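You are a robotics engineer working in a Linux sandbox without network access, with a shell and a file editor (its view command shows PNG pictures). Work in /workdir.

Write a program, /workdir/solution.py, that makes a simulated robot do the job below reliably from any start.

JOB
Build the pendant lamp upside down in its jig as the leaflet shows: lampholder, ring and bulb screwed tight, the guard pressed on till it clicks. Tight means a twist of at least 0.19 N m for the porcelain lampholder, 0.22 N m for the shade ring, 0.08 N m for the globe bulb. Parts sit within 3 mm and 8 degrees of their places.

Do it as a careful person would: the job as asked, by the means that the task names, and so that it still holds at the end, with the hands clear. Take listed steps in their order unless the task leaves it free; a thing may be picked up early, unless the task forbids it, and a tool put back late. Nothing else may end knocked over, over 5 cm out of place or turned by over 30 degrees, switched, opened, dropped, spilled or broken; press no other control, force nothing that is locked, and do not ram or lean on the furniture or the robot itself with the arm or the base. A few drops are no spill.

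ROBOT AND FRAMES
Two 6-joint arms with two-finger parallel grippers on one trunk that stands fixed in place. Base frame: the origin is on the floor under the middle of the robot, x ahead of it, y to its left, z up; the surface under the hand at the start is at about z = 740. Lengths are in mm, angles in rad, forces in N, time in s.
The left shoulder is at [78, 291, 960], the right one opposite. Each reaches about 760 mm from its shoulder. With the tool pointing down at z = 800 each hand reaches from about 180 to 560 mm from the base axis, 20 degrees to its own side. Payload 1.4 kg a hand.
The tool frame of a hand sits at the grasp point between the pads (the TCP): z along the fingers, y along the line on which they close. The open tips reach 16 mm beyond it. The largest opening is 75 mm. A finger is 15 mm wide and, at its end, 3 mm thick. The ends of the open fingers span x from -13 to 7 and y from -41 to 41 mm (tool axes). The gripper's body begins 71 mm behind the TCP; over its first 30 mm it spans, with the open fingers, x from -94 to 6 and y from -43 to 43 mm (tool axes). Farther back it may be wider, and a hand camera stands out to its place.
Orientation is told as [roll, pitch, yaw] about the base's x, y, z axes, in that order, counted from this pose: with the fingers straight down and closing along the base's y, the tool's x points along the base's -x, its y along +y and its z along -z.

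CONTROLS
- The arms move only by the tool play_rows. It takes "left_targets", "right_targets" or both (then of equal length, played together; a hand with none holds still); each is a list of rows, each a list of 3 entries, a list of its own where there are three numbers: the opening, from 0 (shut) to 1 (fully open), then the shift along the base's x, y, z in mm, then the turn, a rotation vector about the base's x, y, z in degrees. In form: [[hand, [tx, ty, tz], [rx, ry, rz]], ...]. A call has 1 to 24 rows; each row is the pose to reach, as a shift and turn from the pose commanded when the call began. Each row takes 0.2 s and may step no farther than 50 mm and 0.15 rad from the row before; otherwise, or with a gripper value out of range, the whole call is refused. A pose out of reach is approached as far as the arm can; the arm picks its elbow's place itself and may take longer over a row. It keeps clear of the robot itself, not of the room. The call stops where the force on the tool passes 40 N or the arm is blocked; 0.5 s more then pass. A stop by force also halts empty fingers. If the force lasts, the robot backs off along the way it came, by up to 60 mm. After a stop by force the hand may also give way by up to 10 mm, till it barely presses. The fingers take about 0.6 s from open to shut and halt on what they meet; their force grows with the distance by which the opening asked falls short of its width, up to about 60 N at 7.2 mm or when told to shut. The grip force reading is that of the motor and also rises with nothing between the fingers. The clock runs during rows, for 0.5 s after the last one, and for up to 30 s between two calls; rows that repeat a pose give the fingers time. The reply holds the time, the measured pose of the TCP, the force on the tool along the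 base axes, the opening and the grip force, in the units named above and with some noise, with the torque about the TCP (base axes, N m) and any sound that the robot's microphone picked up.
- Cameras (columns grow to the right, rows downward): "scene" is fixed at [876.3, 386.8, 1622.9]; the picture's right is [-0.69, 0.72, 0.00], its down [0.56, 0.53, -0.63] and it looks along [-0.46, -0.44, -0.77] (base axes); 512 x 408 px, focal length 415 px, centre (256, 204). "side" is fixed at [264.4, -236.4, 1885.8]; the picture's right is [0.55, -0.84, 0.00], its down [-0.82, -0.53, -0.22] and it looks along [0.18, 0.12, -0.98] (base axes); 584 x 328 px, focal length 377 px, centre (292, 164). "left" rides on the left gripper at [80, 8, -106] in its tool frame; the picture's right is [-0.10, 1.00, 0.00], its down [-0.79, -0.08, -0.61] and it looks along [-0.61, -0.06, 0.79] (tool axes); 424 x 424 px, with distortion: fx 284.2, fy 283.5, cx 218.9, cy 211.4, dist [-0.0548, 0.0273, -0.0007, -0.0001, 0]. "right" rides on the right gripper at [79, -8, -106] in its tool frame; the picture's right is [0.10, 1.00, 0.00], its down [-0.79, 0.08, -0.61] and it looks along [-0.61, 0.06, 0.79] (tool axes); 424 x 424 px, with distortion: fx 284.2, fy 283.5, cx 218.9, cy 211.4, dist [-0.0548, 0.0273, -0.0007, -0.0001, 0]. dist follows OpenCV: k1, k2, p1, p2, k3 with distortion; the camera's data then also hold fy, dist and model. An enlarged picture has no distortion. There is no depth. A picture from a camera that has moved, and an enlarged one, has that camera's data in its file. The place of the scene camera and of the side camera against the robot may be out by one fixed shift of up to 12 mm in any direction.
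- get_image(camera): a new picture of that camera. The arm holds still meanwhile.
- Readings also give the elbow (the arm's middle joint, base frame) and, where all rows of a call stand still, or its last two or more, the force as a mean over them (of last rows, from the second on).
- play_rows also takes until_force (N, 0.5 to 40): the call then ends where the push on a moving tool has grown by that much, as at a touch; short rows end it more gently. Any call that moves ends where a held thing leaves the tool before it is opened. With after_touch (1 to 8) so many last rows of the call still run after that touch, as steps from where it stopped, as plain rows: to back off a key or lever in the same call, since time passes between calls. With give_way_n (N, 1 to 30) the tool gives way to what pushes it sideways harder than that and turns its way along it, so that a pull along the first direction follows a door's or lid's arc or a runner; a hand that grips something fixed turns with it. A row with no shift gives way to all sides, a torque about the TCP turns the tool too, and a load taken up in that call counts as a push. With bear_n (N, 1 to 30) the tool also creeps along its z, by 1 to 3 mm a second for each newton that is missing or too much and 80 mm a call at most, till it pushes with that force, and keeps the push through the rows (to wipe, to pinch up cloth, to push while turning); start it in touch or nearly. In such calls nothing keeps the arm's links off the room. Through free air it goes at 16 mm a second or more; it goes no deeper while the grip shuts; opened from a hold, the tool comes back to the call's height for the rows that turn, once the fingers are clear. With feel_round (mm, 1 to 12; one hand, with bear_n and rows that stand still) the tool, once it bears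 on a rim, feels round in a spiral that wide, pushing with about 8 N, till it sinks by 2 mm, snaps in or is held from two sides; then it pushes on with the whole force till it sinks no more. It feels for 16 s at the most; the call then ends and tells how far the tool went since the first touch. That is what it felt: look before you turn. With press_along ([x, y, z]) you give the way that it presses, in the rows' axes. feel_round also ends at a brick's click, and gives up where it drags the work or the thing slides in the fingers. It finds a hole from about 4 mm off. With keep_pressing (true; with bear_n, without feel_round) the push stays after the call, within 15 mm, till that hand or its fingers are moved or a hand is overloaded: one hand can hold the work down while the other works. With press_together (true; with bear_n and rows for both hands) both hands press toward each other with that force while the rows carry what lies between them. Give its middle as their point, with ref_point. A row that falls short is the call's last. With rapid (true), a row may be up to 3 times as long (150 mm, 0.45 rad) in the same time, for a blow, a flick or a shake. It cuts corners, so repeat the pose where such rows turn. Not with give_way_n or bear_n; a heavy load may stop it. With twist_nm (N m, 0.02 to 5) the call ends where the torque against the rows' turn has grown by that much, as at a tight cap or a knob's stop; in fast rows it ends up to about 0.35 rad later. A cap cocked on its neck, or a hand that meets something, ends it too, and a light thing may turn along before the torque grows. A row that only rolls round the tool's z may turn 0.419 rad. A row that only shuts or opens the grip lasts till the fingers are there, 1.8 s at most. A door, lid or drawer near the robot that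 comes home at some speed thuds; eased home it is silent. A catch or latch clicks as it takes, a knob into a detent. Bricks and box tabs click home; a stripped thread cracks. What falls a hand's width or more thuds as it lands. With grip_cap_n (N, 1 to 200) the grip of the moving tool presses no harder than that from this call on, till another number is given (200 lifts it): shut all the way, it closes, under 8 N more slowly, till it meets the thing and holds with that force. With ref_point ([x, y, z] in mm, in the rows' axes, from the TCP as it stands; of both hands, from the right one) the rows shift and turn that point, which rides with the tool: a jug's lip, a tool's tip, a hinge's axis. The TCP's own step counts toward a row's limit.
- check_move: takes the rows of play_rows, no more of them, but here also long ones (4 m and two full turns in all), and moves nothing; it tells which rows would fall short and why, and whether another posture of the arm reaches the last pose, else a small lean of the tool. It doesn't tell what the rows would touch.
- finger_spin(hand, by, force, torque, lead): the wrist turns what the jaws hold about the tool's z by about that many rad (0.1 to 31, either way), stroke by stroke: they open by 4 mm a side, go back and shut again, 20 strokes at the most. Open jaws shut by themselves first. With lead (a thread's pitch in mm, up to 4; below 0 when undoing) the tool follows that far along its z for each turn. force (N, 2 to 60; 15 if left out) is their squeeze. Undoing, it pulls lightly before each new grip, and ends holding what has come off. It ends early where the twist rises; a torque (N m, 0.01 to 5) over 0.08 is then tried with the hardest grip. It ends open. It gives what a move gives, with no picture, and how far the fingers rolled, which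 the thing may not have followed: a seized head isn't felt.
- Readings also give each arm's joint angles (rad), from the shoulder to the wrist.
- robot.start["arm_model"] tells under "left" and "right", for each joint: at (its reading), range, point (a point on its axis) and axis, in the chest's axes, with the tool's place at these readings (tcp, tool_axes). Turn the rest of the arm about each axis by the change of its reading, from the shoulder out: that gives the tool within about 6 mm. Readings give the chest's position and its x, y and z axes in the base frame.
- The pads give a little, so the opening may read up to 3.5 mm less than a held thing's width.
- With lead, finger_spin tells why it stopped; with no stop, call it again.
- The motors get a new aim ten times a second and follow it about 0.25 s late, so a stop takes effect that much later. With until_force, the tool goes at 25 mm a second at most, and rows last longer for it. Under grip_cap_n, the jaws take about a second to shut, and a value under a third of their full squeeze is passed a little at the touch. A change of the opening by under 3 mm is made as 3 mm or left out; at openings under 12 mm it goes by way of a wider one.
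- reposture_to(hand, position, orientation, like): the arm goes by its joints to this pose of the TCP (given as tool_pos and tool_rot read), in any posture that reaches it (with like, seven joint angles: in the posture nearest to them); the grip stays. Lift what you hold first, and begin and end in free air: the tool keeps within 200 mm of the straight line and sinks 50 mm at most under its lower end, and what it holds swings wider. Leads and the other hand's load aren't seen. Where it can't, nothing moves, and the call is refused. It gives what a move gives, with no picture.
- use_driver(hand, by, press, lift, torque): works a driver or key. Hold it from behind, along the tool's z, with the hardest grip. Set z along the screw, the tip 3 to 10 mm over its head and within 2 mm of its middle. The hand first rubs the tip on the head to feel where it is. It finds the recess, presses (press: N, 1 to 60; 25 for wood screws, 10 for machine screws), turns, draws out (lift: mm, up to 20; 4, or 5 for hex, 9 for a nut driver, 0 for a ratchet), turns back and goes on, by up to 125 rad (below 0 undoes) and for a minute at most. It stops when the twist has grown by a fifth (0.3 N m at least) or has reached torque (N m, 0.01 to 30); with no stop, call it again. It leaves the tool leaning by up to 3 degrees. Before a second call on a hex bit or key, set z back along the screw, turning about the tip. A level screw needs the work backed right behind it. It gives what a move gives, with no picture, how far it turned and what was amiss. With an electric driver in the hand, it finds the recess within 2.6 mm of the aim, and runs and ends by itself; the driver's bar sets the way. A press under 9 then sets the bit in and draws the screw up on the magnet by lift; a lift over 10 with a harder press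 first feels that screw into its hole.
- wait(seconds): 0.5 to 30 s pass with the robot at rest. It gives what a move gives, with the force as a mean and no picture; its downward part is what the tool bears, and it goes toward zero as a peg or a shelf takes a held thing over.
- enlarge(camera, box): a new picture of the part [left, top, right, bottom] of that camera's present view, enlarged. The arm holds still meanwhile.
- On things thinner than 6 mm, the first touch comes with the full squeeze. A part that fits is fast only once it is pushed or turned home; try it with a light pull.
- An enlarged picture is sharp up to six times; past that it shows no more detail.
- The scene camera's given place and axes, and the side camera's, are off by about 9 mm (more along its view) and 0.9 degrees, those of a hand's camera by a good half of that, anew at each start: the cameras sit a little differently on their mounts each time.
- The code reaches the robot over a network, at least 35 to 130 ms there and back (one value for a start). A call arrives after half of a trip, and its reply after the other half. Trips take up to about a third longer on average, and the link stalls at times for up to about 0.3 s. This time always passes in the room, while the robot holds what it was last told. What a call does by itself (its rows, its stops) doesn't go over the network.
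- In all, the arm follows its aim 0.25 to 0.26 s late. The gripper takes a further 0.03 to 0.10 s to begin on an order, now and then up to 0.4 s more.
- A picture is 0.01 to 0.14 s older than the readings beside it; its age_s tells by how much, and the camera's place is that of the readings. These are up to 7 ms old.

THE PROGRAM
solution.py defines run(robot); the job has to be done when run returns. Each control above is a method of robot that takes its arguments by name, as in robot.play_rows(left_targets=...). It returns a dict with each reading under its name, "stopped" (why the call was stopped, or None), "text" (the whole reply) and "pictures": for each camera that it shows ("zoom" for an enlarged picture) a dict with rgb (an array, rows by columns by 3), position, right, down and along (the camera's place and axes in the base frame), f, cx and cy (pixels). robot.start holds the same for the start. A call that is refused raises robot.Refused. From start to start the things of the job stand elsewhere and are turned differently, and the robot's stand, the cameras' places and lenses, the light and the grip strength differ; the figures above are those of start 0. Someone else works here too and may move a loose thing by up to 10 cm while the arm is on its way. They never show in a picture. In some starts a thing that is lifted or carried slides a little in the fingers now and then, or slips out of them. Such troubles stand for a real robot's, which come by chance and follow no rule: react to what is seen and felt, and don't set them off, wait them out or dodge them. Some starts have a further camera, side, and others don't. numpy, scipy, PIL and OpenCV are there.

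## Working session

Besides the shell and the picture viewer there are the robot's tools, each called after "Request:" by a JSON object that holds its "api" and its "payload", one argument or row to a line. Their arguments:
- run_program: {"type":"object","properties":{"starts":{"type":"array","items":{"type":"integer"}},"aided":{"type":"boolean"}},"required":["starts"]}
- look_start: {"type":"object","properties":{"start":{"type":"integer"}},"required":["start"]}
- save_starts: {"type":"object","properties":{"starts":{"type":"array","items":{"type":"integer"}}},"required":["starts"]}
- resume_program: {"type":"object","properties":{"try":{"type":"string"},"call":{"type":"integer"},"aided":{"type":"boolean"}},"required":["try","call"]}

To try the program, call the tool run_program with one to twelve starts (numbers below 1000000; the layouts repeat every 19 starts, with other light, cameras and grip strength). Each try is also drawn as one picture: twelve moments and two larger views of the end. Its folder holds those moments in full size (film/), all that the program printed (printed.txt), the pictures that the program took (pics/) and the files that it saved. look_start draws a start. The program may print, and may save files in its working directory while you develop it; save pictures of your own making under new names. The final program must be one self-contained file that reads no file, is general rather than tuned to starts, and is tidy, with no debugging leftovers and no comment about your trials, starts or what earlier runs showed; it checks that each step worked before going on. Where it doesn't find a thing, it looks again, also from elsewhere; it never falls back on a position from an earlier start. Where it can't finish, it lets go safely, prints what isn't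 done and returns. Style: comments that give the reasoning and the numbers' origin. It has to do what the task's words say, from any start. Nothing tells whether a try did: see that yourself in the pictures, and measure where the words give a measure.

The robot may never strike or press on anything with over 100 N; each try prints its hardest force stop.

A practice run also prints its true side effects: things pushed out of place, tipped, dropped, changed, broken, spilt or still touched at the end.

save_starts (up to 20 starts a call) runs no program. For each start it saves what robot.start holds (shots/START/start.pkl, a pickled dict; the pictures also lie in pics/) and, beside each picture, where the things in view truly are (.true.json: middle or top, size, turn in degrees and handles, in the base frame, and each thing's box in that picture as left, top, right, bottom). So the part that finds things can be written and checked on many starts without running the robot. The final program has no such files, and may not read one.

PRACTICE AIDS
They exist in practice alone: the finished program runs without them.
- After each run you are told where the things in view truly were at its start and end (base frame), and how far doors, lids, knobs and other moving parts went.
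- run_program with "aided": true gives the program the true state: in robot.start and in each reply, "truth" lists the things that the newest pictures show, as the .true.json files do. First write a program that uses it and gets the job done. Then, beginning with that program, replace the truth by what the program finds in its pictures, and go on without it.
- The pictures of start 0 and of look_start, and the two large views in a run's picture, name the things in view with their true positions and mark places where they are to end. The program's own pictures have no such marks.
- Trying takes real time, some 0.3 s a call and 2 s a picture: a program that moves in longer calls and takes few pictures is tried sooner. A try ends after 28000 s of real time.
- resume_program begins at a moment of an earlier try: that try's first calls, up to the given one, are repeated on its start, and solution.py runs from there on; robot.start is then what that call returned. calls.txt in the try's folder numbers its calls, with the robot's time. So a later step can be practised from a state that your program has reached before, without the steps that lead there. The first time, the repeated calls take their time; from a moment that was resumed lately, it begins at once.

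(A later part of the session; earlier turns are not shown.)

Request:
{"api": "run_program", "payload": {
  "starts": [7],
  "aided": true
}}

```text
start 7: the program ran to its end; ended at 1 s after 10 calls; force stops 0; side effects: none; picture: runs/002_start7/film.png
truly, at the start (base frame, mm): socket cup middle [494.0, -301.0, 770.0], turned 46.0 degrees; shade gasket middle [356.0, -171.0, 744.0], turned 31.0 degrees; dome shade middle [713.0, -199.0, 777.0], turned 22.0 degrees; shade gasket middle [266.0, -307.0, 744.0], turned 6.0 degrees; porcelain lampholder middle [627.0, -17.0, 769.0], turned -26.0 degrees; shade ring middle [61.0, -494.0, 747.0], turned -97.0 degrees; globe bulb middle [537.0, -441.0, 759.0], turned -82.0 degrees; wire guard middle [250.0, -594.0, 771.0], turned -155.0 degrees; parts block middle [484.0, -88.0, 755.0], turned -135.0 degrees
truly, at the end (base frame, mm): socket cup middle [494.0, -301.0, 770.0], turned 46.0 degrees; shade gasket middle [356.0, -171.0, 744.0], turned 31.0 degrees; dome shade middle [713.0, -199.0, 777.0], turned 22.0 degrees; shade gasket middle [266.0, -307.0, 744.0], turned 6.0 degrees; porcelain lampholder middle [627.0, -17.0, 769.0], turned -26.0 degrees; shade ring middle [61.0, -494.0, 747.0], turned -97.0 degrees; globe bulb middle [537.0, -441.0, 759.0], turned -82.0 degrees; wire guard middle [250.0, -594.0, 771.0], turned -155.0 degrees; parts block middle [484.0, -88.0, 755.0], turned -135.0 degrees
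914,  0.1307,  0.    ]), 'down': array([ 0.0878,  0.6658, -0.7409]), 'along': array([-0.0968, -0.7346, -0.6716]), 'f': 2107.3, 'cx': 362.1, 'cy': 832.3, 'age_s': 0.043} None
4.08 times; it has an f, cx and cy of its own
leaf [140, 90, 240, 190] (408, 512, 3) {'position': array([ 595.3,  429.5, 1479.7]), 'right': array([-0.9914,  0.1307,  0.    ]), 'down': array([ 0.0878,  0.6658, -0.7409]), 'along': array([-0.0968, -0.7346, -0.6716]), 'f': 2107.3, 'cx': 525.3, 'cy': 465.1, 'age_s': 0.029} None
4.08 times; it has an f, cx and cy of its own
leaf [195, 55, 295, 155] (408, 512, 3) {'position': array([ 595.3,  429.5, 1479.7]), 'right': array([-0.9914,  0.1307,  0.    ]), 'down': array([ 0.0878,  0.6658, -0.7409]), 'along': array([-0.0968, -0.7346, -0.6716]), 'f': 2107.3, 'cx': 300.9, 'cy': 607.9, 'age_s': 0.026} None
4.08 times; it has an f, cx and cy of its own
jig [240, 150, 345, 240] (408, 512, 3) {'position': array([ 595.3,  429.5, 1479.7]), 'right': array([-0.9914,  0.1307,  0.    ]), 'down': array([ 0.0878,  0.6658, -0.7409]), 'along': array([-0.0968, -0.7346, -0.6716]), 'f': 2341.4, 'cx': 90.5, 'cy': 244.8, 'age_s': 0.045} None
4.53 times; it has an f, cx and cy of its own
holder [170, 315, 240, 385] (408, 512, 3) {'position': array([ 595.3,  429.5, 1479.7]), 'right': array([-0.9914,  0.1307,  0.    ]), 'down': array([ 0.0878,  0.6658, -0.7409]), 'along': array([-0.0968, -0.7346, -0.6716]), 'f': 3010.4, 'cx': 553.3, 'cy': -647.0, 'age_s': 0.028} None
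5.83 times; it has an f, cx and cy of its own
guard [295, 90, 390, 175] (408, 512, 3) {'position': array([ 595.3,  429.5, 1479.7]), 'right': array([-0.9914,  0.1307,  0.    ]), 'down': array([ 0.0878,  0.6658, -0.7409]), 'along': array([-0.0968, -0.7346, -0.6716]), 'f': 2479.1, 'cx': -159.2, 'cy': 547.2, 'age_s': 0.035} None
4.80 times; it has an f, cx and cy of its own
bulb [200, 150, 270, 210] (408, 512, 3) {'position': array([ 595.3,  429.5, 1479.7]), 'right': array([-0.9914,  0.1307,  0.    ]), 'down': array([ 0.0878,  0.6658, -0.7409]), 'along': array([-0.0968, -0.7346, -0.6716]), 'f': 3512.1, 'cx': 398.8, 'cy': 367.2, 'age_s': 0.038} None
6.80 times; it has an f, cx and cy of its own
dome [80, 190, 220, 320] (408, 512, 3) {'position': array([ 595.3,  429.5, 1479.7]), 'right': array([-0.9914,  0.1307,  0.    ]), 'down': array([ 0.0878,  0.6658, -0.7409]), 'along': array([-0.0968, -0.7346, -0.6716]), 'f': 1621.0, 'cx': 588.7, 'cy': 43.9, 'age_s': 0.034} None
3.14 times; it has an f, cx and cy of its own
```

```bash
cd /workdir; ls -R runs | head -60; cat runs/002_start7/calls.txt; head -c 1500 runs/002_start7/printed.txt; python3 -c "
import cv2,glob,numpy as np
f=sorted(glob.glob('runs/002_start7/pics/*zoom*.png'));print(f)
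ims=[cv2.imread(x) for x in f]
cv2.imwrite('/tmp/a.png',cv2.resize(np.vstack([np.hstack(ims[1:3]),np.hstack(ims[3:5])]),None,fx=1.5,fy=1.5,interpolation=cv2.INTER_CUBIC))
cv2.imwrite('/tmp/b.png',np.vstack([np.hstack([ims[0]]+ims[5:7]),np.hstack(ims[7:10])]))
"
```

```text
runs:
002_start7

runs/002_start7:
calls.txt
film
film.png
pics
printed.txt
solution.py

runs/002_start7/film:
00_0s.png
01_0s.png
02_0s.png
03_0s.png
04_0s.png
05_0s.png
06_1s.png
07_1s.png
08_1s.png
09_1s.png
10_1s.png
11_1s.png

runs/002_start7/pics:
000_left.json
000_left.png
000_right.json
000_right.png
000_scene.json
000_scene.png
000_side.json
000_side.png
001_zoom.json
001_zoom.png
002_zoom.json
002_zoom.png
003_zoom.json
003_zoom.png
004_zoom.json
004_zoom.png
005_zoom.json
005_zoom.png
006_zoom.json
006_zoom.png
007_zoom.json
007_zoom.png
008_zoom.json
008_zoom.png
009_zoom.json
009_zoom.png
010_zoom.json
010_zoom.png
1 0.1 s enlarge
2 0.2 s enlarge
3 0.4 s enlarge
4 0.5 s enlarge
5 0.6 s enlarge
6 0.8 s enlarge
7 0.9 s enlarge
8 1.1 s enlarge
9 1.2 s enlarge
10 1.4 s enlarge
dict_keys(['stopped', 'text', 't', 'left_tool_pos', 'left_tool_rot', 'left_contact_force', 'left_moment', 'left_width', 'left_finger_force', 'left_joint angles', 'left_elbow', 'right_tool_pos', 'right_tool_rot', 'right_contact_force', 'right_moment', 'right_width', 'right_finger_force', 'right_joint angles', 'right_elbow', 'chest position', 'chest axes', 'truth', 'pictures', 'arm_model'])
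[{'name': 'socket cup', 'centre': [494.0, -301.0, 770.0], 'size': [54.0, 54.0, 60.0], 'yaw': 46.0, 'tilt': 0, 'foot_top_z': [740.0, 800.0]}, {'name': 'shade gasket', 'centre': [356.0, -171.0, 744.0], 'size': [56.0, 56.0, 8.0], 'yaw': 31.0, 'tilt': 0, 'foot_top_z': [740.0, 748.0]}, {'name': 'dome shade', 'centre': [713.0, -199.0, 777.0], 'size': [200.0, 200.0, 75.0], 'yaw': 22.0, 'tilt': 0, 'foot_top_z': [740.0, 815.0]}, {'name': 'shade gasket', 'centre': [266.0, -307.0, 744.0], 'size': [56.0, 56.0, 8.0], 'yaw': 6.0, 'tilt': 0, 'foot_top_z': [740.0, 748.0]}, {'name': 'porcelain lampholder', 'centre': [627.0, -17.0, 769.0], 'size': [54.0, 54.0, 58.0], 'yaw': -26.0, 'tilt': 0, 'foot_top_z': [740.0, 798.0]}, {'name': 'shade ring', 'centre': [61.0, -494.0, 747.0], 'size': [56.0, 56.0, 15.0], 'yaw': -97.0, 'tilt': 0, 'foot_top_z': [740.0, 755.0]}, {'name': 'globe bulb', 'centre': [537.0, -441.0, 759.0], 'size': [47.0, 47.0, 86.0], 'yaw': -82.0, 'tilt': 80, 'foot_top_z': [724.0, 794.0]}, {'name': 'wire guard', 'centre': [250.0, -594.0, 771.0], 'size': [211.0, 211.0, 63.0], 'yaw': -155.0, 'tilt': 0,['runs/002_start7/pics/001_zoom.png', 'runs/002_start7/pics/002_zoom.png', 'runs/002_start7/pics/003_zoom.png', 'runs/002_start7/pics/004_zoom.png', 'runs/002_start7/pics/005_zoom.png', 'runs/002_start7/pics/006_zoom.png', 'runs/002_start7/pics/007_zoom.png', 'runs/002_start7/pics/008_zoom.png', 'runs/002_start7/pics/009_zoom.png', 'runs/002_start7/pics/010_zoom.png']
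```

View /tmp/a.png

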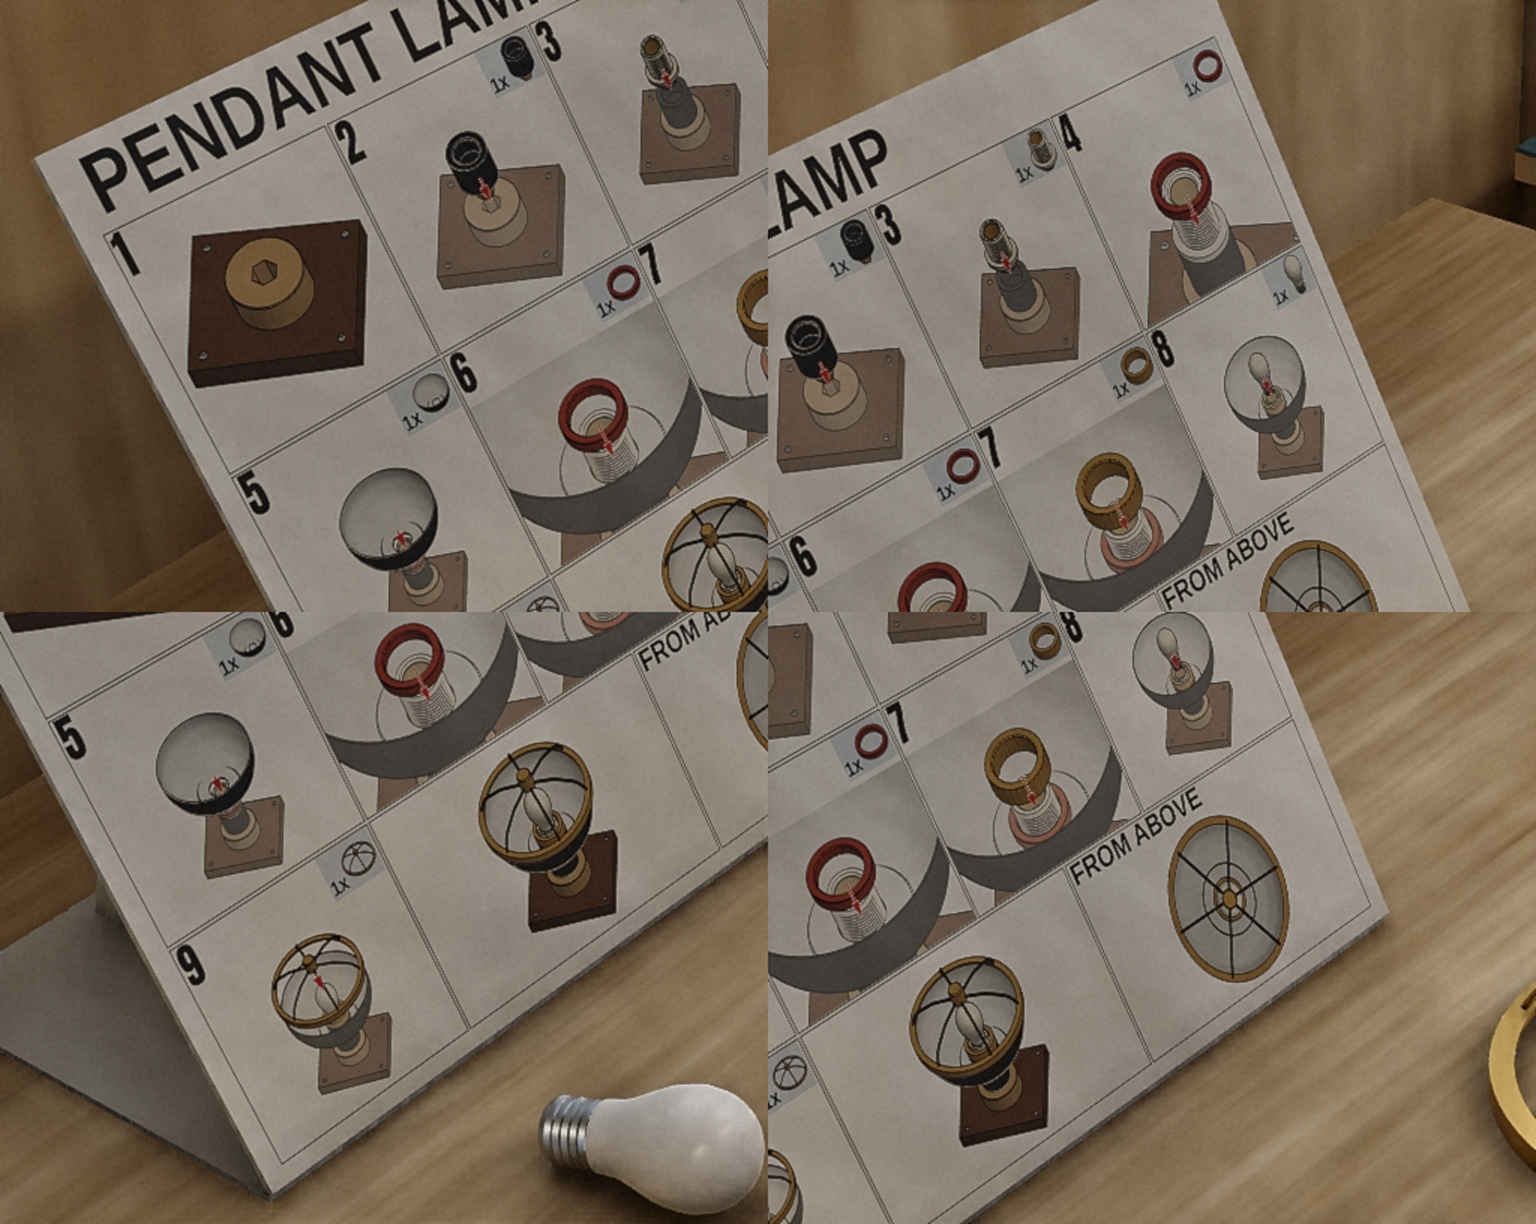

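View /tmp/b.png

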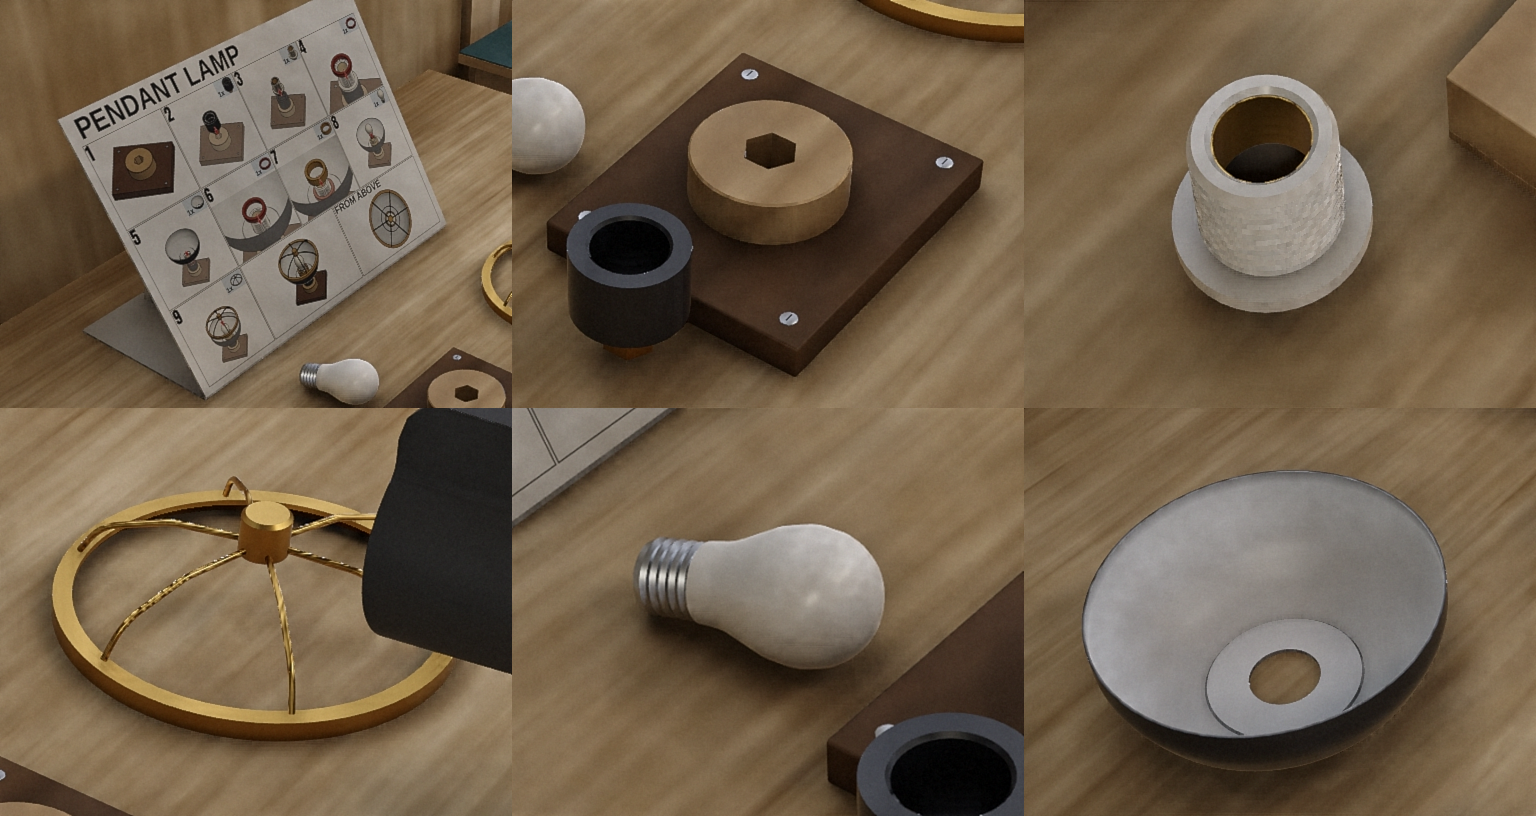

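```bash
cd /workdir
cat > solution.py <<'EOF'
import numpy as np, cv2, time, pickle
from scipy.spatial.transform import Rotation as Rot
R0=np.diag([-1.,1,-1])
LOG=[]
def run(robot):
    st=dict(robot.start)
    def upd(r):
        st.update({k:v for k,v in r.items() if k!='pictures'}); return r
    def pose(h):
        return np.array(st[h+'_tool_pos']), Rot.from_euler('xyz',st[h+'_tool_rot']).as_matrix()
    cmd={h:pose(h) for h in ('left','right')}
    def go(h,p,eul,g=1.0,hold=0,**kw):
        p=np.array(p,float); R=Rot.from_euler('xyz',eul,degrees=True).as_matrix()
        p0,Rc=cmd[h]
        rv=Rot.from_matrix(R@Rc.T).as_rotvec()
        n=int(max(np.linalg.norm(p-p0)/35,np.linalg.norm(rv)/0.12))+1
        rows=[[g,((p-p0)*(i+1)/n).tolist(),np.degrees(rv*(i+1)/n).tolist()] for i in range(n)]
        rows+= [rows[-1]]*hold
        r=upd(robot.play_rows(**{h+'_targets':rows},**kw))
        cmd[h]=(p,R)
        pm,Rm=pose(h)
        print('go',p,eul,'err',np.round(pm-p,1),np.round(Rot.from_matrix(Rm@R.T).as_rotvec(degrees=True),2),'F',st[h+'_contact_force'],st[h+'_moment'],r['stopped'],st['t'],list(r.get('pictures',{})))
        return r
    def pic(h,box=None):
        r=robot.get_image(camera=h) if box is None else robot.enlarge(camera=h,box=box)
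        p=list(r['pictures'].values())[0]
        LOG.append((dict(st),p,box)); return r
    r=go('right',[400,-300,950],[0,0,0]); print(r['text']); print(r.keys())
    r=pic('right'); print(r['text']); print(r.keys())
    for p,e in (([500,-250,900],[0,0,0]),([520,-230,880],[0,0,0]),([520,-230,880],[0,0,60]),([520,-230,880],[0,0,-60]),([520,-230,880],[0,0,0]),
                ([520,-230,880],[0,-25,0]),([480,-230,880],[0,20,0]),([520,-230,880],[25,0,0]),([520,-230,880],[-25,0,0]),([520,-230,880],[0,0,0])):
        go('right',p,e); pic('right'); pic('right',[0,0,424,424])
    for d in ([1,0,0],[2,0,0],[3,0,0],[4,0,0],[6,0,0],[4,0,0],[2,0,0],[0,0,0],[-2,0,0],[-4,0,0],[0,0,0],[0,1,0],[0,2,0],[0,4,0],[0,6,0],[0,4,0],[0,2,0],[0,0,0],[0,-2,0],[0,-4,0],[0,0,0],[0,0,2],[0,0,4],[0,0,8],[0,0,4],[0,0,0],[0,0,-4]):
        go('right',np.array([520,-230,880])+d,[0,0,0])
    r=upd(robot.wait(seconds=2)); print(r['text'])
    for g in (0.75,0.5,0.25,0.0):
        go('right',[520,-230,876],[0,0,0],g=g); print(st['right_width'],st['right_finger_force']); pic('right')
    print(robot.check_move(right_targets=[[1,[100,0,0],[0,0,0]],[1,[0,0,200],[0,0,0]]])['text'])
    pickle.dump(LOG,open('log.pkl','wb'))
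EOF
```

```text
(no output)
```

Request:
{"api": "run_program", "payload": {
  "starts": [0],
  "aided": true
}}

```text
start 0: the program ran to its end; ended at 50 s after 69 calls; force stops 0; side effects: none; picture: runs/003_start0/film.png
truly, at the start (base frame, mm): socket cup middle [639.0, -94.0, 770.0], turned 78.0 degrees; shade gasket middle [409.0, -232.0, 744.0], turned 119.0 degrees; dome shade middle [618.0, 181.0, 777.0], turned 174.0 degrees; shade gasket middle [363.0, -524.0, 744.0], turned -69.0 degrees; porcelain lampholder middle [445.0, 287.0, 769.0], turned 33.0 degrees; shade ring middle [354.0, -641.0, 747.0], turned -98.0 degrees; globe bulb middle [464.0, -32.0, 759.0], turned 37.0 degrees; wire guard middle [533.0, -555.0, 771.0], turned -175.0 degrees; parts block middle [355.0, 30.0, 755.0], turned -90.0 degrees
truly, at the end (base frame, mm): socket cup middle [639.0, -94.0, 770.0], turned 78.0 degrees; shade gasket middle [409.0, -232.0, 744.0], turned 119.0 degrees; dome shade middle [618.0, 181.0, 777.0], turned 174.0 degrees; porcelain lampholder middle [445.0, 287.0, 769.0], turned 33.0 degrees; shade ring middle [354.0, -641.0, 747.0], turned -98.0 degrees; globe bulb middle [464.0, -32.0, 759.0], turned 37.0 degrees; wire guard middle [533.0, -555.0, 771.0], turned -175.0 degrees; lamp leaflet middle [831.0, -209.0, 873.0], turned -94.0 degrees; parts block middle [355.0, 30.0, 755.0], turned -90.0 degrees
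ne 37.9 []
go [ 520. -230.  880.] [0, 0, 0] err [12.5 -1.1 -0.3] [  0.12 -14.9    0.07] F [-8.3, -2.6, -1.3] [-0.04, -0.05, 0.04] None 38.7 []
go [ 520. -230.  882.] [0, 0, 0] err [12.5 -0.7 -1.2] [  0.12 -14.9    0.07] F [-3.1, -0.5, -0.2] [0.01, -0.04, 0.02] None 39.5 []
go [ 520. -230.  884.] [0, 0, 0] err [12.3 -1.  -1.3] [  0.12 -14.9    0.07] F [-3.0, -0.9, -1.4] [0.01, -0.02, 0.01] None 40.2 []
go [ 520. -230.  888.] [0, 0, 0] err [12.  -1.1 -1.8] [  0.12 -14.72   0.07] F [-4.7, -1.7, -2.7] [0.0, -0.06, -0.03] None 41.0 []
go [ 520. -230.  884.] [0, 0, 0] err [10.7 -0.9 -1.2] [  0.12 -14.72   0.07] F [-1.6, -0.1, -0.3] [-0.01, 0.01, 0.02] None 41.8 []
go [ 520. -230.  880.] [0, 0, 0] err [11.1 -1.3 -0.6] [  0.12 -14.78   0.07] F [5.4, 0.1, 1.7] [0.0, 0.07, -0.01] None 42.5 []
go [ 520. -230.  876.] [0, 0, 0] err [11.7 -1.   0.3] [  0.12 -14.78   0.07] F [0.5, -0.4, 1.3] [0.0, -0.01, -0.02] None 43.3 []
t: 45.8
left_tool_pos: [298.8, 148.8, 1028.4]
left_tool_rot: [-0.004, 0.002, -0.002]
left_contact_force: [0.1, -0.6, -0.1]
left_mean force: [-0.13, 0.03, 0.02]
left_moment: [-0.03, -0.01, -0.01]
left_width: 75.0
left_finger_force: 0.2
left_joint angles: [0.489, 0.202, 0.0, 1.408, 1.531, 1.567, 0.487]
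left_elbow: [124.9, 266.0, 1219.0]
right_tool_pos: [531.6, -231.0, 876.1]
right_tool_rot: [0.002, -0.258, 0.001]
right_contact_force: [-0.5, 0.4, 1.9]
right_mean force: [0.03, -0.06, 1.19]
right_moment: [-0.03, 0.01, 0.05]
right_width: 75.0
right_finger_force: 0.1
right_joint angles: [0.145, 0.787, 0.0, 1.129, 0.969, 1.606, 0.14]
right_elbow: [265.0, -270.0, 1146.1]
chest position: [0.0, -0.0, 960.0]
chest axes: [[1.0, 0.0, 0.0], [0.0, 1.0, 0.0], [0.0, 0.0, 1.0]]
go [ 520. -230.  876.] [0, 0, 0] err [11.3 -1.  -0.9] [  0.13 -14.72   0.13] F [-3.7, -0.9, -0.6] [-0.02, 0.05, 0.03] None 46.8 []
56.1 0.0
go [ 520. -230.  876.] [0, 0, 0] err [12.1 -0.5 -0.5] [  0.13 -14.78   0.13] F [-5.2, -0.7, 0.2] [0.0, -0.05, 0.01] None 47.8 []
38.1 0.0
go [ 520. -230.  876.] [0, 0, 0] err [11.5 -1.  -1.5] [  0.13 -14.67   0.13] F [-1.5, -0.9, -0.9] [0.04, -0.02, 0.03] None 48.9 []
18.9 0.1
go [ 520. -230.  876.] [0, 0, 0] err [11.5 -1.2 -1.5] [  0.13 -14.67   0.13] F [0.5, -0.4, -0.3] [0.01, -0.03, 0.01] None 49.9 []
0.0 45.5
right hand would fall short: row 1, 2 (row 1: the arm can't take that pose from this posture; short by 46.0 mm and 0.0 rad; no clear posture reaches the last pose from here; it does with the tool turned by [0.0, -0.262, 0.0] rad about the base axes)
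```

```bash
cd /workdir; head -c 7000 runs/003_start0/printed.txt | cut -c1-400; ls runs/003_start0
```

```text
go [ 400. -300.  950.] [0, 0, 0] err [0.  0.1 1.2] [ 0.   -0.29  0.11] F [-6.5, 1.0, -1.8] [-0.02, -0.02, 0.04] None 1.8 []
t: 1.8
left_tool_pos: [298.8, 148.9, 1028.4]
left_tool_rot: [-0.004, 0.002, -0.002]
left_contact_force: [-0.1, -0.2, 0.0]
left_moment: [0.01, 0.01, 0.02]
left_width: 75.0
left_finger_force: 0.1
left_joint angles: [0.489, 0.202, 0.0, 1.408, 1.531, 1.567, 0.487]
left_elbow: [124.9, 266.0, 1219.0]
right_tool_pos: [400.0, -299.9, 951.2]
right_tool_rot: [0.0, -0.005, 0.002]
right_contact_force: [-6.5, 1.0, -1.8]
right_moment: [-0.02, -0.02, 0.04]
right_width: 75.0
right_finger_force: 0.1
right_joint angles: [0.0, 0.433, 0.0, 1.41, 1.293, 1.571, 0.0]
right_elbow: [190.9, -299.9, 1200.1]
right joints allow a turn about the tool's z of: [2.094, -2.094]
chest position: [0.0, -0.0, 960.0]
chest axes: [[1.0, 0.0, 0.0], [0.0, 1.0, 0.0], [0.0, 0.0, 1.0]]
dict_keys(['stopped', 'text', 't', 'left_tool_pos', 'left_tool_rot', 'left_contact_force', 'left_moment', 'left_width', 'left_finger_force', 'left_joint angles', 'left_elbow', 'right_tool_pos', 'right_tool_rot', 'right_contact_force', 'right_moment', 'right_width', 'right_finger_force', 'right_joint angles', 'right_elbow', "right joints allow a turn about the tool's z of", 'chest position', 'chest
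taken
dict_keys(['stopped', 'text', 'taken', 'truth', 'pictures'])
go [ 500. -250.  900.] [0, 0, 0] err [ 0.9 -0.3  0.7] [ 0.11 -0.4   0.11] F [-9.8, -1.9, -2.3] [0.03, -0.05, 0.04] None 3.2 []
go [ 520. -230.  880.] [0, 0, 0] err [ 8.9  0.8 -0.5] [ 0.52 -2.58  0.13] F [-9.2, -1.9, -2.1] [0.07, -0.34, 0.01] None 4.1 []
go [ 520. -230.  880.] [0, 0, 60] err [-0.7 -0.6 -0.4] [-0.08  0.44 -0.01] F [8.8, 1.7, 2.0] [0.0, 0.03, -0.05] None 6.6 []
go [ 520. -230.  880.] [0, 0, -60] err [-0.6 -0.6 -1. ] [0.2  0.12 0.36] F [9.3, 0.7, 1.2] [-0.02, 0.07, 0.03] None 10.9 []
go [ 520. -230.  880.] [0, 0, 0] err [ 9.6  1.  -2.3] [ 0.28 -2.58 -0.34] F [5.4, 1.0, -0.2] [0.04, -0.36, -0.03] None 13.4 []
go [ 520. -230.  880.] [0, -25, 0] err [1.9 0.6 0.8] [0.16 0.13 0.19] F [7.2, 0.6, -0.6] [0.09, 0.06, 0.03] None 14.9 []
go [ 480. -230.  880.] [0, 20, 0] err [19.3  0.5 -2.3] [  0.11 -16.39  -0.02] F [-6.8, -0.7, -2.6] [-0.02, -0.26, 0.01] None 16.8 []
go [ 520. -230.  880.] [25, 0, 0] err [11.6 -0.8 -2. ] [  0.   -13.15  -6.19] F [0.9, 0.4, 0.7] [-0.08, 0.08, -0.04] None 18.5 []
go [ 520. -230.  880.] [-25, 0, 0] err [11.6 -0.3  0. ] [  0.18 -13.48   6.6 ] F [-7.6, -3.4, -1.6] [0.1, 0.02, 0.04] None 20.8 []
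go [ 520. -230.  880.] [0, 0, 0] err [10.8 -0.8 -1.5] [ -0.15 -14.9   -0.3 ] F [9.1, 0.8, 0.5] [-0.07, 0.05, -0.07] None 22.3 []
go [ 521. -230.  880.] [0, 0, 0] err [11.9 -0.5  0.2] [  0.17 -15.01   0.02] F [-10.5, -1.5, -1.7] [0.01, -0.14, -0.02] None 23.3 []
go [ 522. -230.  880.] [0, 0, 0] err [11.3 -0.6  0.4] [  0.17 -15.01   0.02] F [-4.7, -0.6, -0.7] [-0.01, -0.04, -0.03] None 24.1 []
go [ 523. -230.  880.] [0, 0, 0] err [11.8 -0.7 -0.1] [  0.16 -15.01  -0.09] F [-10.6, -2.2, -1.8] [-0.01, -0.1, -0.05] None 24.9 []
go [ 524. -230.  880.] [0, 0, 0] err [12.3 -0.6  0.7] [  0.16 -15.01  -0.09] F [-9.3, -1.1, -2.2] [-0.02, -0.06, -0.02] None 25.6 []
go [ 526. -230.  880.] [0, 0, 0] err [12.1 -0.5  0.2] [  0.16 -15.07  -0.09] F [-5.4, -1.1, 0.2] [0.02, -0.02, -0.01] None 26.4 []
go [ 524. -230.  880.] [0, 0, 0] err [11.5 -1.  -1.8] [  0.11 -14.73  -0.04] F [11.7, 1.7, -0.3] [0.0, 0.05, 0.02] None 27.2 []
go [ 522. -230.  880.] [0, 0, 0] err [10.9 -0.1 -1.8] [ 1.100e-01 -1.461e+01  1.000e-02] F [7.9, 1.1, 0.7] [0.04, 0.05, 0.04] None 27.9 []
go [ 520. -230.  880.] [0, 0, 0] err [10.9 -0.4 -2.2] [  0.13 -14.5    0.13] F [4.8, 1.0, 0.8] [-0.03, 0.03, 0.01] None 28.7 []
go [ 518. -230.  880.] [0, 0, 0] err [11.  -0.3 -1.5] [  0.13 -14.61   0.13] F [6.4, -0.3, 1.4] [-0.02, 0.11, 0.01] None 29.5 []
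go [ 516. -230.  880.] [0, 0, 0] err [11.  -1.  -1.2] [ 1.100e-01 -1.461e+01  1.000e-02] F [6.1, 1.1, 0.3] [0.0, 0.02, 0.01] None 30.2 []
go [ 520. -230.  880.] [0, 0, 0] err [11.7 -0.1 -0.5] [  0.11 -15.01   0.02] F [-9.5, -0.9, -1.1] [0.02, -0.04, 0.01] None 31.1 []
go [ 520. -229.  880.] [0, 0, 0] err [12.  -0.2  0. ] [  0.11 -15.01   0.02] F [-1.4, -0.3, 0.4] [-0.02, -0.01, 0.0] None 31.9 []
go [ 520. -228.  880.] [0, 0, 0] err [11.9 -0.7  0. ] [  0.19 -15.01   0.14] F [-1.5, -1.1, 1.5] [-0.04, 0.0, 0.04] None 32.6 []
go [ 520. -226.  880.] [0, 0, 0] err [11.7 -0.8 -0.3] [  0.19 -14.9    0.14] F [0.1, -0.8, 0.1] [0.02, 0.0, 0.03] None 33.4 []
go [ 520. -224.  880.] [0, 0, 0] err [11.9 -0.5 -0.4] [  0.19 -14.9    0.14] F [-7.2, -2.2, -1.1] [0.02, -0.02, 0.01] None 34.1 []
go [ 520. -226.  880.] [0, 0, 0] err [11.2  0.2 -0.7] [  0.23 -14.78   0.03] F [3.5, 0.5, 0.7] [0.01, 0.04, 0.0] None 34.9 []
go [ 520. -228.  880.] [0, 0, 0] err [11.5  0.5 -0.7] [  0.21 -14.78  -0.08] F [3.3, 1.7, 0.8] [0.01, 0.04, -0.01] None 35.7 []
go [ 520. -230.  880.] [0, 0, 0] err [11.3  0.5 -1.2] [  0.16 -14.73  -0.09] F [-0.1, 0.5, -0.6] [0.0, 0.03, -0.02] None 36.4 []
go [ 520. -232.  880.] [0, 0, 0] err [11.8  0.1 -1.2] [  0.04 -14.73  -0.11] F [0.1, 0.4, 0.3] [-0.03, 0.03, -0.04] None 37.2 []
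go [ 520. -234.  880.] [0, 0, 0] err [10.9 -0.9 -2.3] [-1.000e-02 -1.461e+01 -1.100e-01] F [3.6, 0.5, 0.3] [-0.03, -0.01, 0.01] None 37.9 []
go [ 520. -230.  880.] [0, 0, 0] err [12.5 -1.1 -0.3] [  0.12 -14.9    0.07] F [-8.3, -2.6, -1.3] [-0.04, -0.05, 0.04] None 38.7 []
go [ 520. -230.  882.] [0, 0, 0] err [12.5 -0.7 -1.2] [  0.12 -14.9    0.07] F [-3.1, -0.5, -0.2] [0.01, -0.04, 0.02] None 39.5 []
go [ 520. -230.  884.] [0, 0, 0] err [12.3 -1.  -1.3] [  0.12 -14.9    0.07] F [-3.0, -0.9, -1.4] [0.01, -0.02, 0.01] None 40.2 []
go [ 520. -230.  888.] [0, 0, 0] err [12.  -1.1 -1.8] [  0.12 -14.72   0.07] F [-4.7, -1.7, -2.7] [0.0, -0.06, -0.03] None 41.0 []
go [ 520. -230.  884.] [0, 0, 0] err [10.7 -0.9 -1.2] [  0.12 -14.72   0.07] F [-1.6, -0.1, -0.3] [-0.01, 0.01, 0.02] None 41.8 []
go [ 520. -230.  880.] [0, 0, 0] err [11.1 -1.3 -0.6] [  0.12 -14.78   0.07] F [5.4, 0.1, 1.7] [0.0, 0.07, -0.01] None 42.5 []
go [ 520. -230.  876.] [0, 0, 0] err [11.7 -1.   0.3] [  0.12 -14.78   0.07] F [0.5, -0.4, 1.3] [0.0, -0.01, -0.02] None 43.3 []
t: 45.8
left_tool_pos: [298.8, 148.8, 1028.4]
left_tool_rot: [-0.004, 0.002, -0.002]
left_contact_force: [0.1, -0.6, -0.1]
left_mean force: [-0.13, 0.03, 0.02]
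left_moment: [-0.03, -0.01, -0.01]
left_width: 75.0
left_finger_force: 0.2
left_joint angles: [0.489, 0.202, 0.0, 1.408, 1.531, 1.567, 0.487]
left_elbow: [124.9, 266.0, 1219.0]
right_tool_pos: [531.6, -231.0, 876.1]
right_tool_rot: [0.002, -0.258, 0.001]
right_contact_force: [-0.5, 0.4, 1.9]
right_mean force: [0.03, -0.06, 1.19]
right_moment: [-0.03, 0.01, 0.05]
right_width: 75.0
right_finger_force: 0.1
right_joint angles: [0.145, 0.787, 0.0, 1.129, 0.969, 1.606, 0.14]
right_elbow: [265.0, -270.0, 1146.1]
chest position: [0.0, -0.0, 960.0]
chest axes: [[1.0, 0.0, 0.0], [0.0, 1.0, 0.0], [0.0, 0.0, 1.0]]
go [ 520. -230.  876.] [0, 0, 0] err [11.3 -1.
calls.txt
film
film.png
log.pkl
pics
printed.txt
solution.py
```

```bash
cd /workdir; mkdir -p tools; cat > tools/mont.py <<'EOF'
import cv2,numpy as np
def mont(ims,cols=4,out='/tmp/a.png',size=None,labels=None):
    o=[]
    for i,im in enumerate(ims):
        im=np.ascontiguousarray(im)
        if im.ndim==2: im=np.dstack([im]*3)
        im=im.astype(np.uint8)
        if size: im=cv2.resize(im,size,interpolation=cv2.INTER_AREA)
        im=im.copy()
        cv2.putText(im,str(labels[i] if labels else i),(4,16),0,0.5,(0,255,255),1)
        o.append(im)
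    h=max(i.shape[0] for i in o); w=max(i.shape[1] for i in o)
    o=[cv2.copyMakeBorder(i,0,h-i.shape[0],0,w-i.shape[1],cv2.BORDER_CONSTANT) for i in o]
    while len(o)%cols: o.append(o[0]*0)
    cv2.imwrite(out,np.vstack([np.hstack(o[j:j+cols]) for j in range(0,len(o),cols)]))
EOF
python3 -c "
import pickle,sys
sys.path.insert(0,'tools')
from mont import mont
L=pickle.load(open('runs/003_start0/log.pkl','rb'))
print(len(L))
for i in (1,2): print({k:v for k,v in L[i][1].items() if k!='rgb'})
mont([L[i][1]['rgb'][...,::-1] for i in (0,1,2,5,7,11,15,17,21,22,23,24)],4,size=(380,380))
"
```

```text
25
{'position': array([ 421.3, -258.5, 1007.2]), 'right': array([-0.0978,  0.9952,  0.0015]), 'down': array([0.7825, 0.0761, 0.6181]), 'along': array([ 0.615 ,  0.0616, -0.7861]), 'f': 284.2, 'cx': 218.9, 'cy': 211.4, 'fy': 283.5, 'dist': array([-0.0548,  0.0273, -0.0007, -0.0001,  0.    ]), 'model': 'radial', 'age_s': 0.055}
{'position': array([ 421.3, -258.5, 1007.2]), 'right': array([-0.098 ,  0.9952,  0.0015]), 'down': array([0.7821, 0.0761, 0.6185]), 'along': array([ 0.6154,  0.0617, -0.7858]), 'f': 275.8, 'cx': 218.6, 'cy': 210.9, 'age_s': 0.025}
```

View /tmp/a.png

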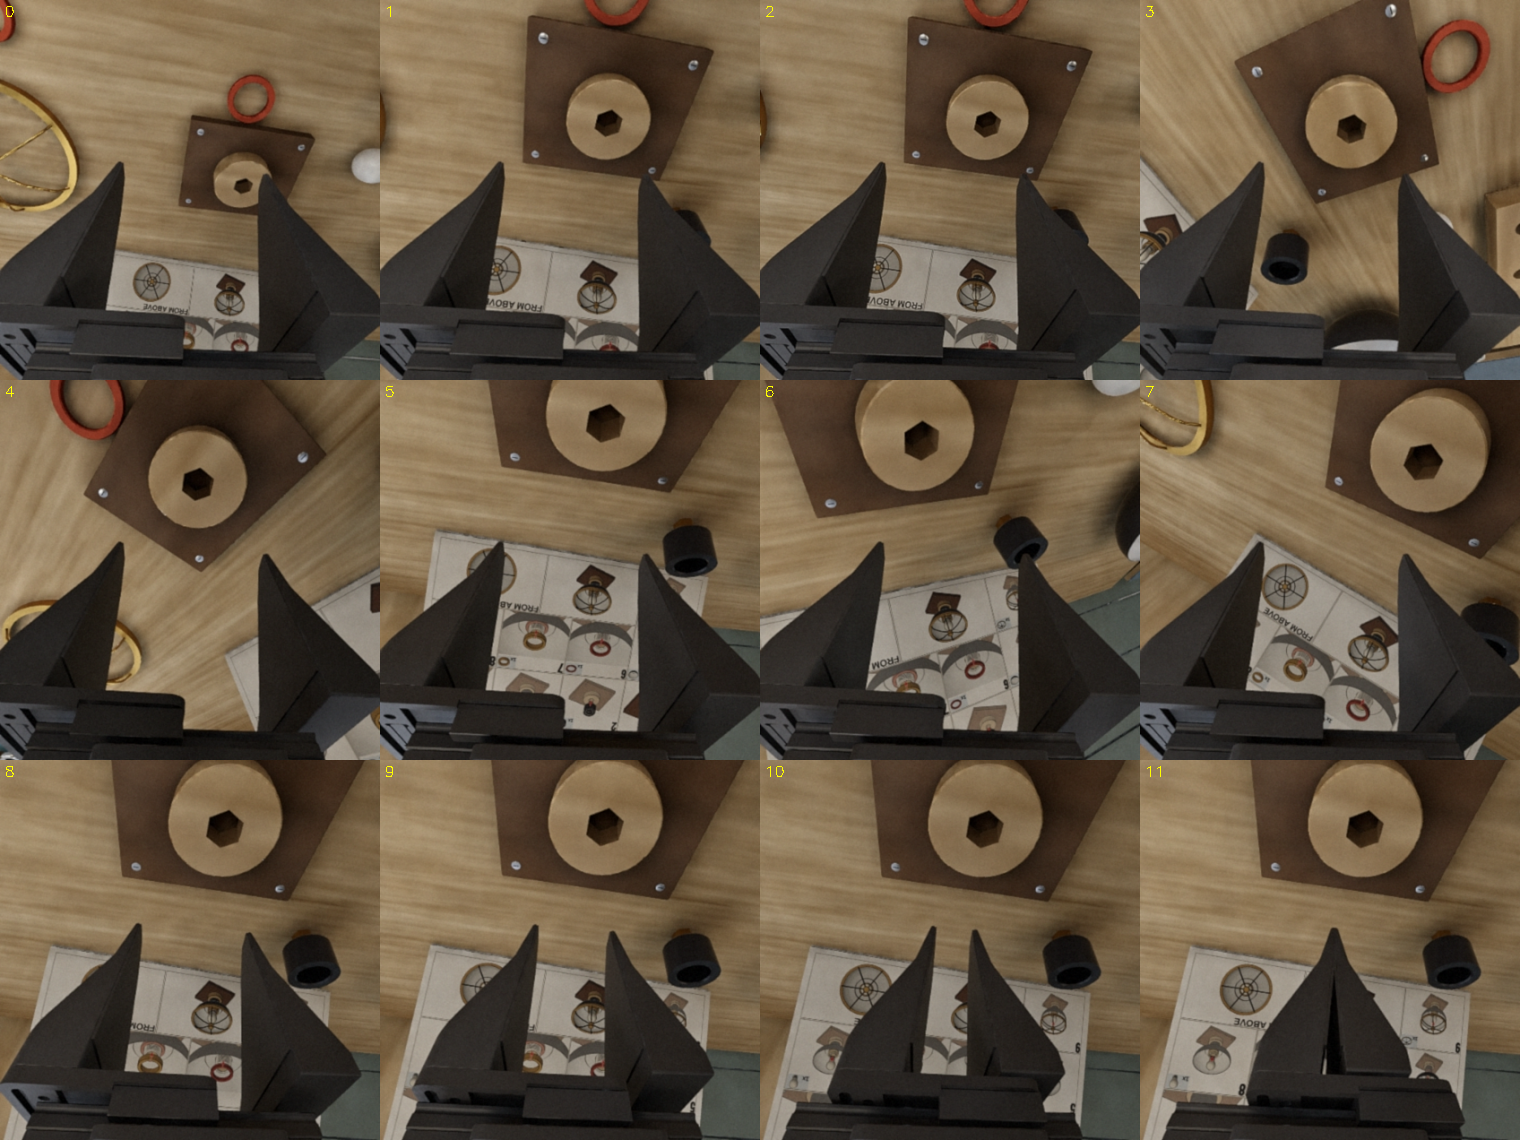

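```bash
cd /workdir
cat > /tmp/an1.py <<'EOF'
import pickle,sys,cv2,numpy as np
from scipy.spatial.transform import Rotation as Rot
from scipy.optimize import least_squares
np.set_printoptions(precision=2,suppress=True,linewidth=200)
L=pickle.load(open('runs/003_start0/log.pkl','rb'))
def screws(im):
    g=cv2.GaussianBlur(im.astype(np.float32),(0,0),1)
    b=g[...,2]/(g[...,0]+10)
    m=((g[...,2]>95)&(b>0.75)).astype(np.uint8)
    n,lab,st,c=cv2.connectedComponentsWithStats(m)
    o=[]
    for i in range(1,n):
        if 10<st[i,4]<250:
            x,y=c[i]; r=np.sqrt(st[i,4]/3.14)*2+1
            a=np.linspace(0,6.28,16); u=np.clip(x+r*np.cos(a),0,423).astype(int); v=np.clip(y+r*np.sin(a),0,423).astype(int)
            ring=np.median(g[v,u],0)
            if ring[0]<110 and ring[0]>ring[2]*1.3: o.append(c[i])
    return np.array(o)
for i in [0]+list(range(1,21,2)):
    st,p,_=L[i]; s=screws(p['rgb'])
    if len(s)==0: continue
    K=np.array([[p['f'],0,p['cx']],[0,p['fy'],p['cy']],[0,0,1]])
    u=cv2.undistortPoints(s.reshape(-1,1,2),K,p['dist']).reshape(-1,2)
    R=np.c_[p['right'],p['down'],p['along']]
    d=np.c_[u,np.ones(len(u))]@R.T
    X=p['position']+d*((755-p['position'][2])/d[:,2:3])
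    print(i,np.array(st['right_joint angles']),X[:,:2].round(1).tolist())
    if len(s)==4:
        o=np.argsort(np.arctan2(X[:,1]-X[:,1].mean(),X[:,0]-X[:,0].mean()))
        for a in (55,):
            P=np.array([[-a,-a,0],[a,-a,0],[a,a,0],[-a,a,0]],float)
            ok,rv,tv=cv2.solvePnP(P,u[o],np.eye(3),None,flags=cv2.SOLVEPNP_IPPE)
            rv,tv=cv2.solvePnPRefineLM(P,u[o],np.eye(3),None,rv,tv)
            Rj=R@cv2.Rodrigues(rv)[0]
            res=cv2.projectPoints(P,rv,tv,np.eye(3),None)[0].reshape(-1,2)-u[o]
            print('    jig rot',Rot.from_matrix(Rj).as_rotvec(degrees=True),'pos',p['position']+R@tv.ravel(),'res',np.abs(res).max()*284)
EOF
python3 /tmp/an1.py
```

```text
0 [0.   0.43 0.   1.41 1.29 1.57 0.  ] [[463.3, -289.4], [472.4, -151.9], [581.4, -295.8], [881.7, -188.8], [1131.0, -260.3], [1167.2, -91.2]]
1 [0.1  0.95 0.   0.75 1.43 1.57 0.1 ] [[454.5, -284.2], [462.2, -146.5], [571.8, -290.7], [580.7, -152.8], [762.9, -346.3], [868.2, -189.1], [868.3, -158.8], [1101.3, -67.6]]
3 [0.14 1.14 0.   0.47 1.49 1.57 0.13] [[464.0, -283.8], [468.8, -142.2], [585.1, -292.0], [596.0, -147.9], [826.1, -334.2], [867.0, -342.6], [923.7, -187.6]]
5 [ 0.22  1.01  0.    0.72  1.42  1.57 -0.83] [[451.7, -279.4], [569.0, -285.8], [456.8, -140.5], [577.2, -145.4], [847.3, -168.6], [870.2, -143.8]]
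7 [0.07 0.93 0.   0.89 1.33 1.57 1.1 ] [[580.2, -157.4], [452.8, -288.3], [570.8, -296.1]]
9 [0.14 1.14 0.   0.47 1.49 1.57 0.14] [[457.6, -143.1], [570.6, -289.3], [579.1, -151.1], [719.4, -416.3], [789.0, -327.6], [829.3, -336.0], [875.4, -189.2], [874.4, -157.5]]
11 [0.16 0.57 0.   1.5  0.64 1.63 0.14] [[561.9, -286.2], [573.1, -149.4], [766.5, -368.3], [778.9, -323.6], [886.2, -184.1], [888.0, -151.7], [1357.1, -313.1], [1452.4, -55.4]]
13 [0.14 1.08 0.   0.61 1.51 1.56 0.14] [[452.5, -285.4], [458.2, -146.9], [482.8, -58.5], [570.0, -292.2], [785.9, -331.6], [824.1, -338.8], [871.2, -195.1], [930.4, -166.6]]
15 [-0.01  0.77  0.    1.22  0.88  1.15  0.11] [[571.0, -289.7], [894.4, -142.7], [895.4, -175.4], [1429.8, -7.3], [1164.9, -270.7], [1331.3, -257.5]]
17 [0.29 0.91 0.   0.94 1.13 2.05 0.19] [[572.3, -286.8], [581.8, -148.9], [908.9, -195.1], [912.9, -164.0], [1181.6, -336.1], [1365.1, -367.2], [1981.6, -640.4], [1459.4, -106.4]]
19 [0.15 0.78 0.   1.13 0.97 1.61 0.15] [[573.0, -287.1], [582.8, -148.1], [797.0, 8.0], [902.7, -183.7], [902.1, -149.8], [1332.8, -314.4], [1417.5, -60.0]]
```

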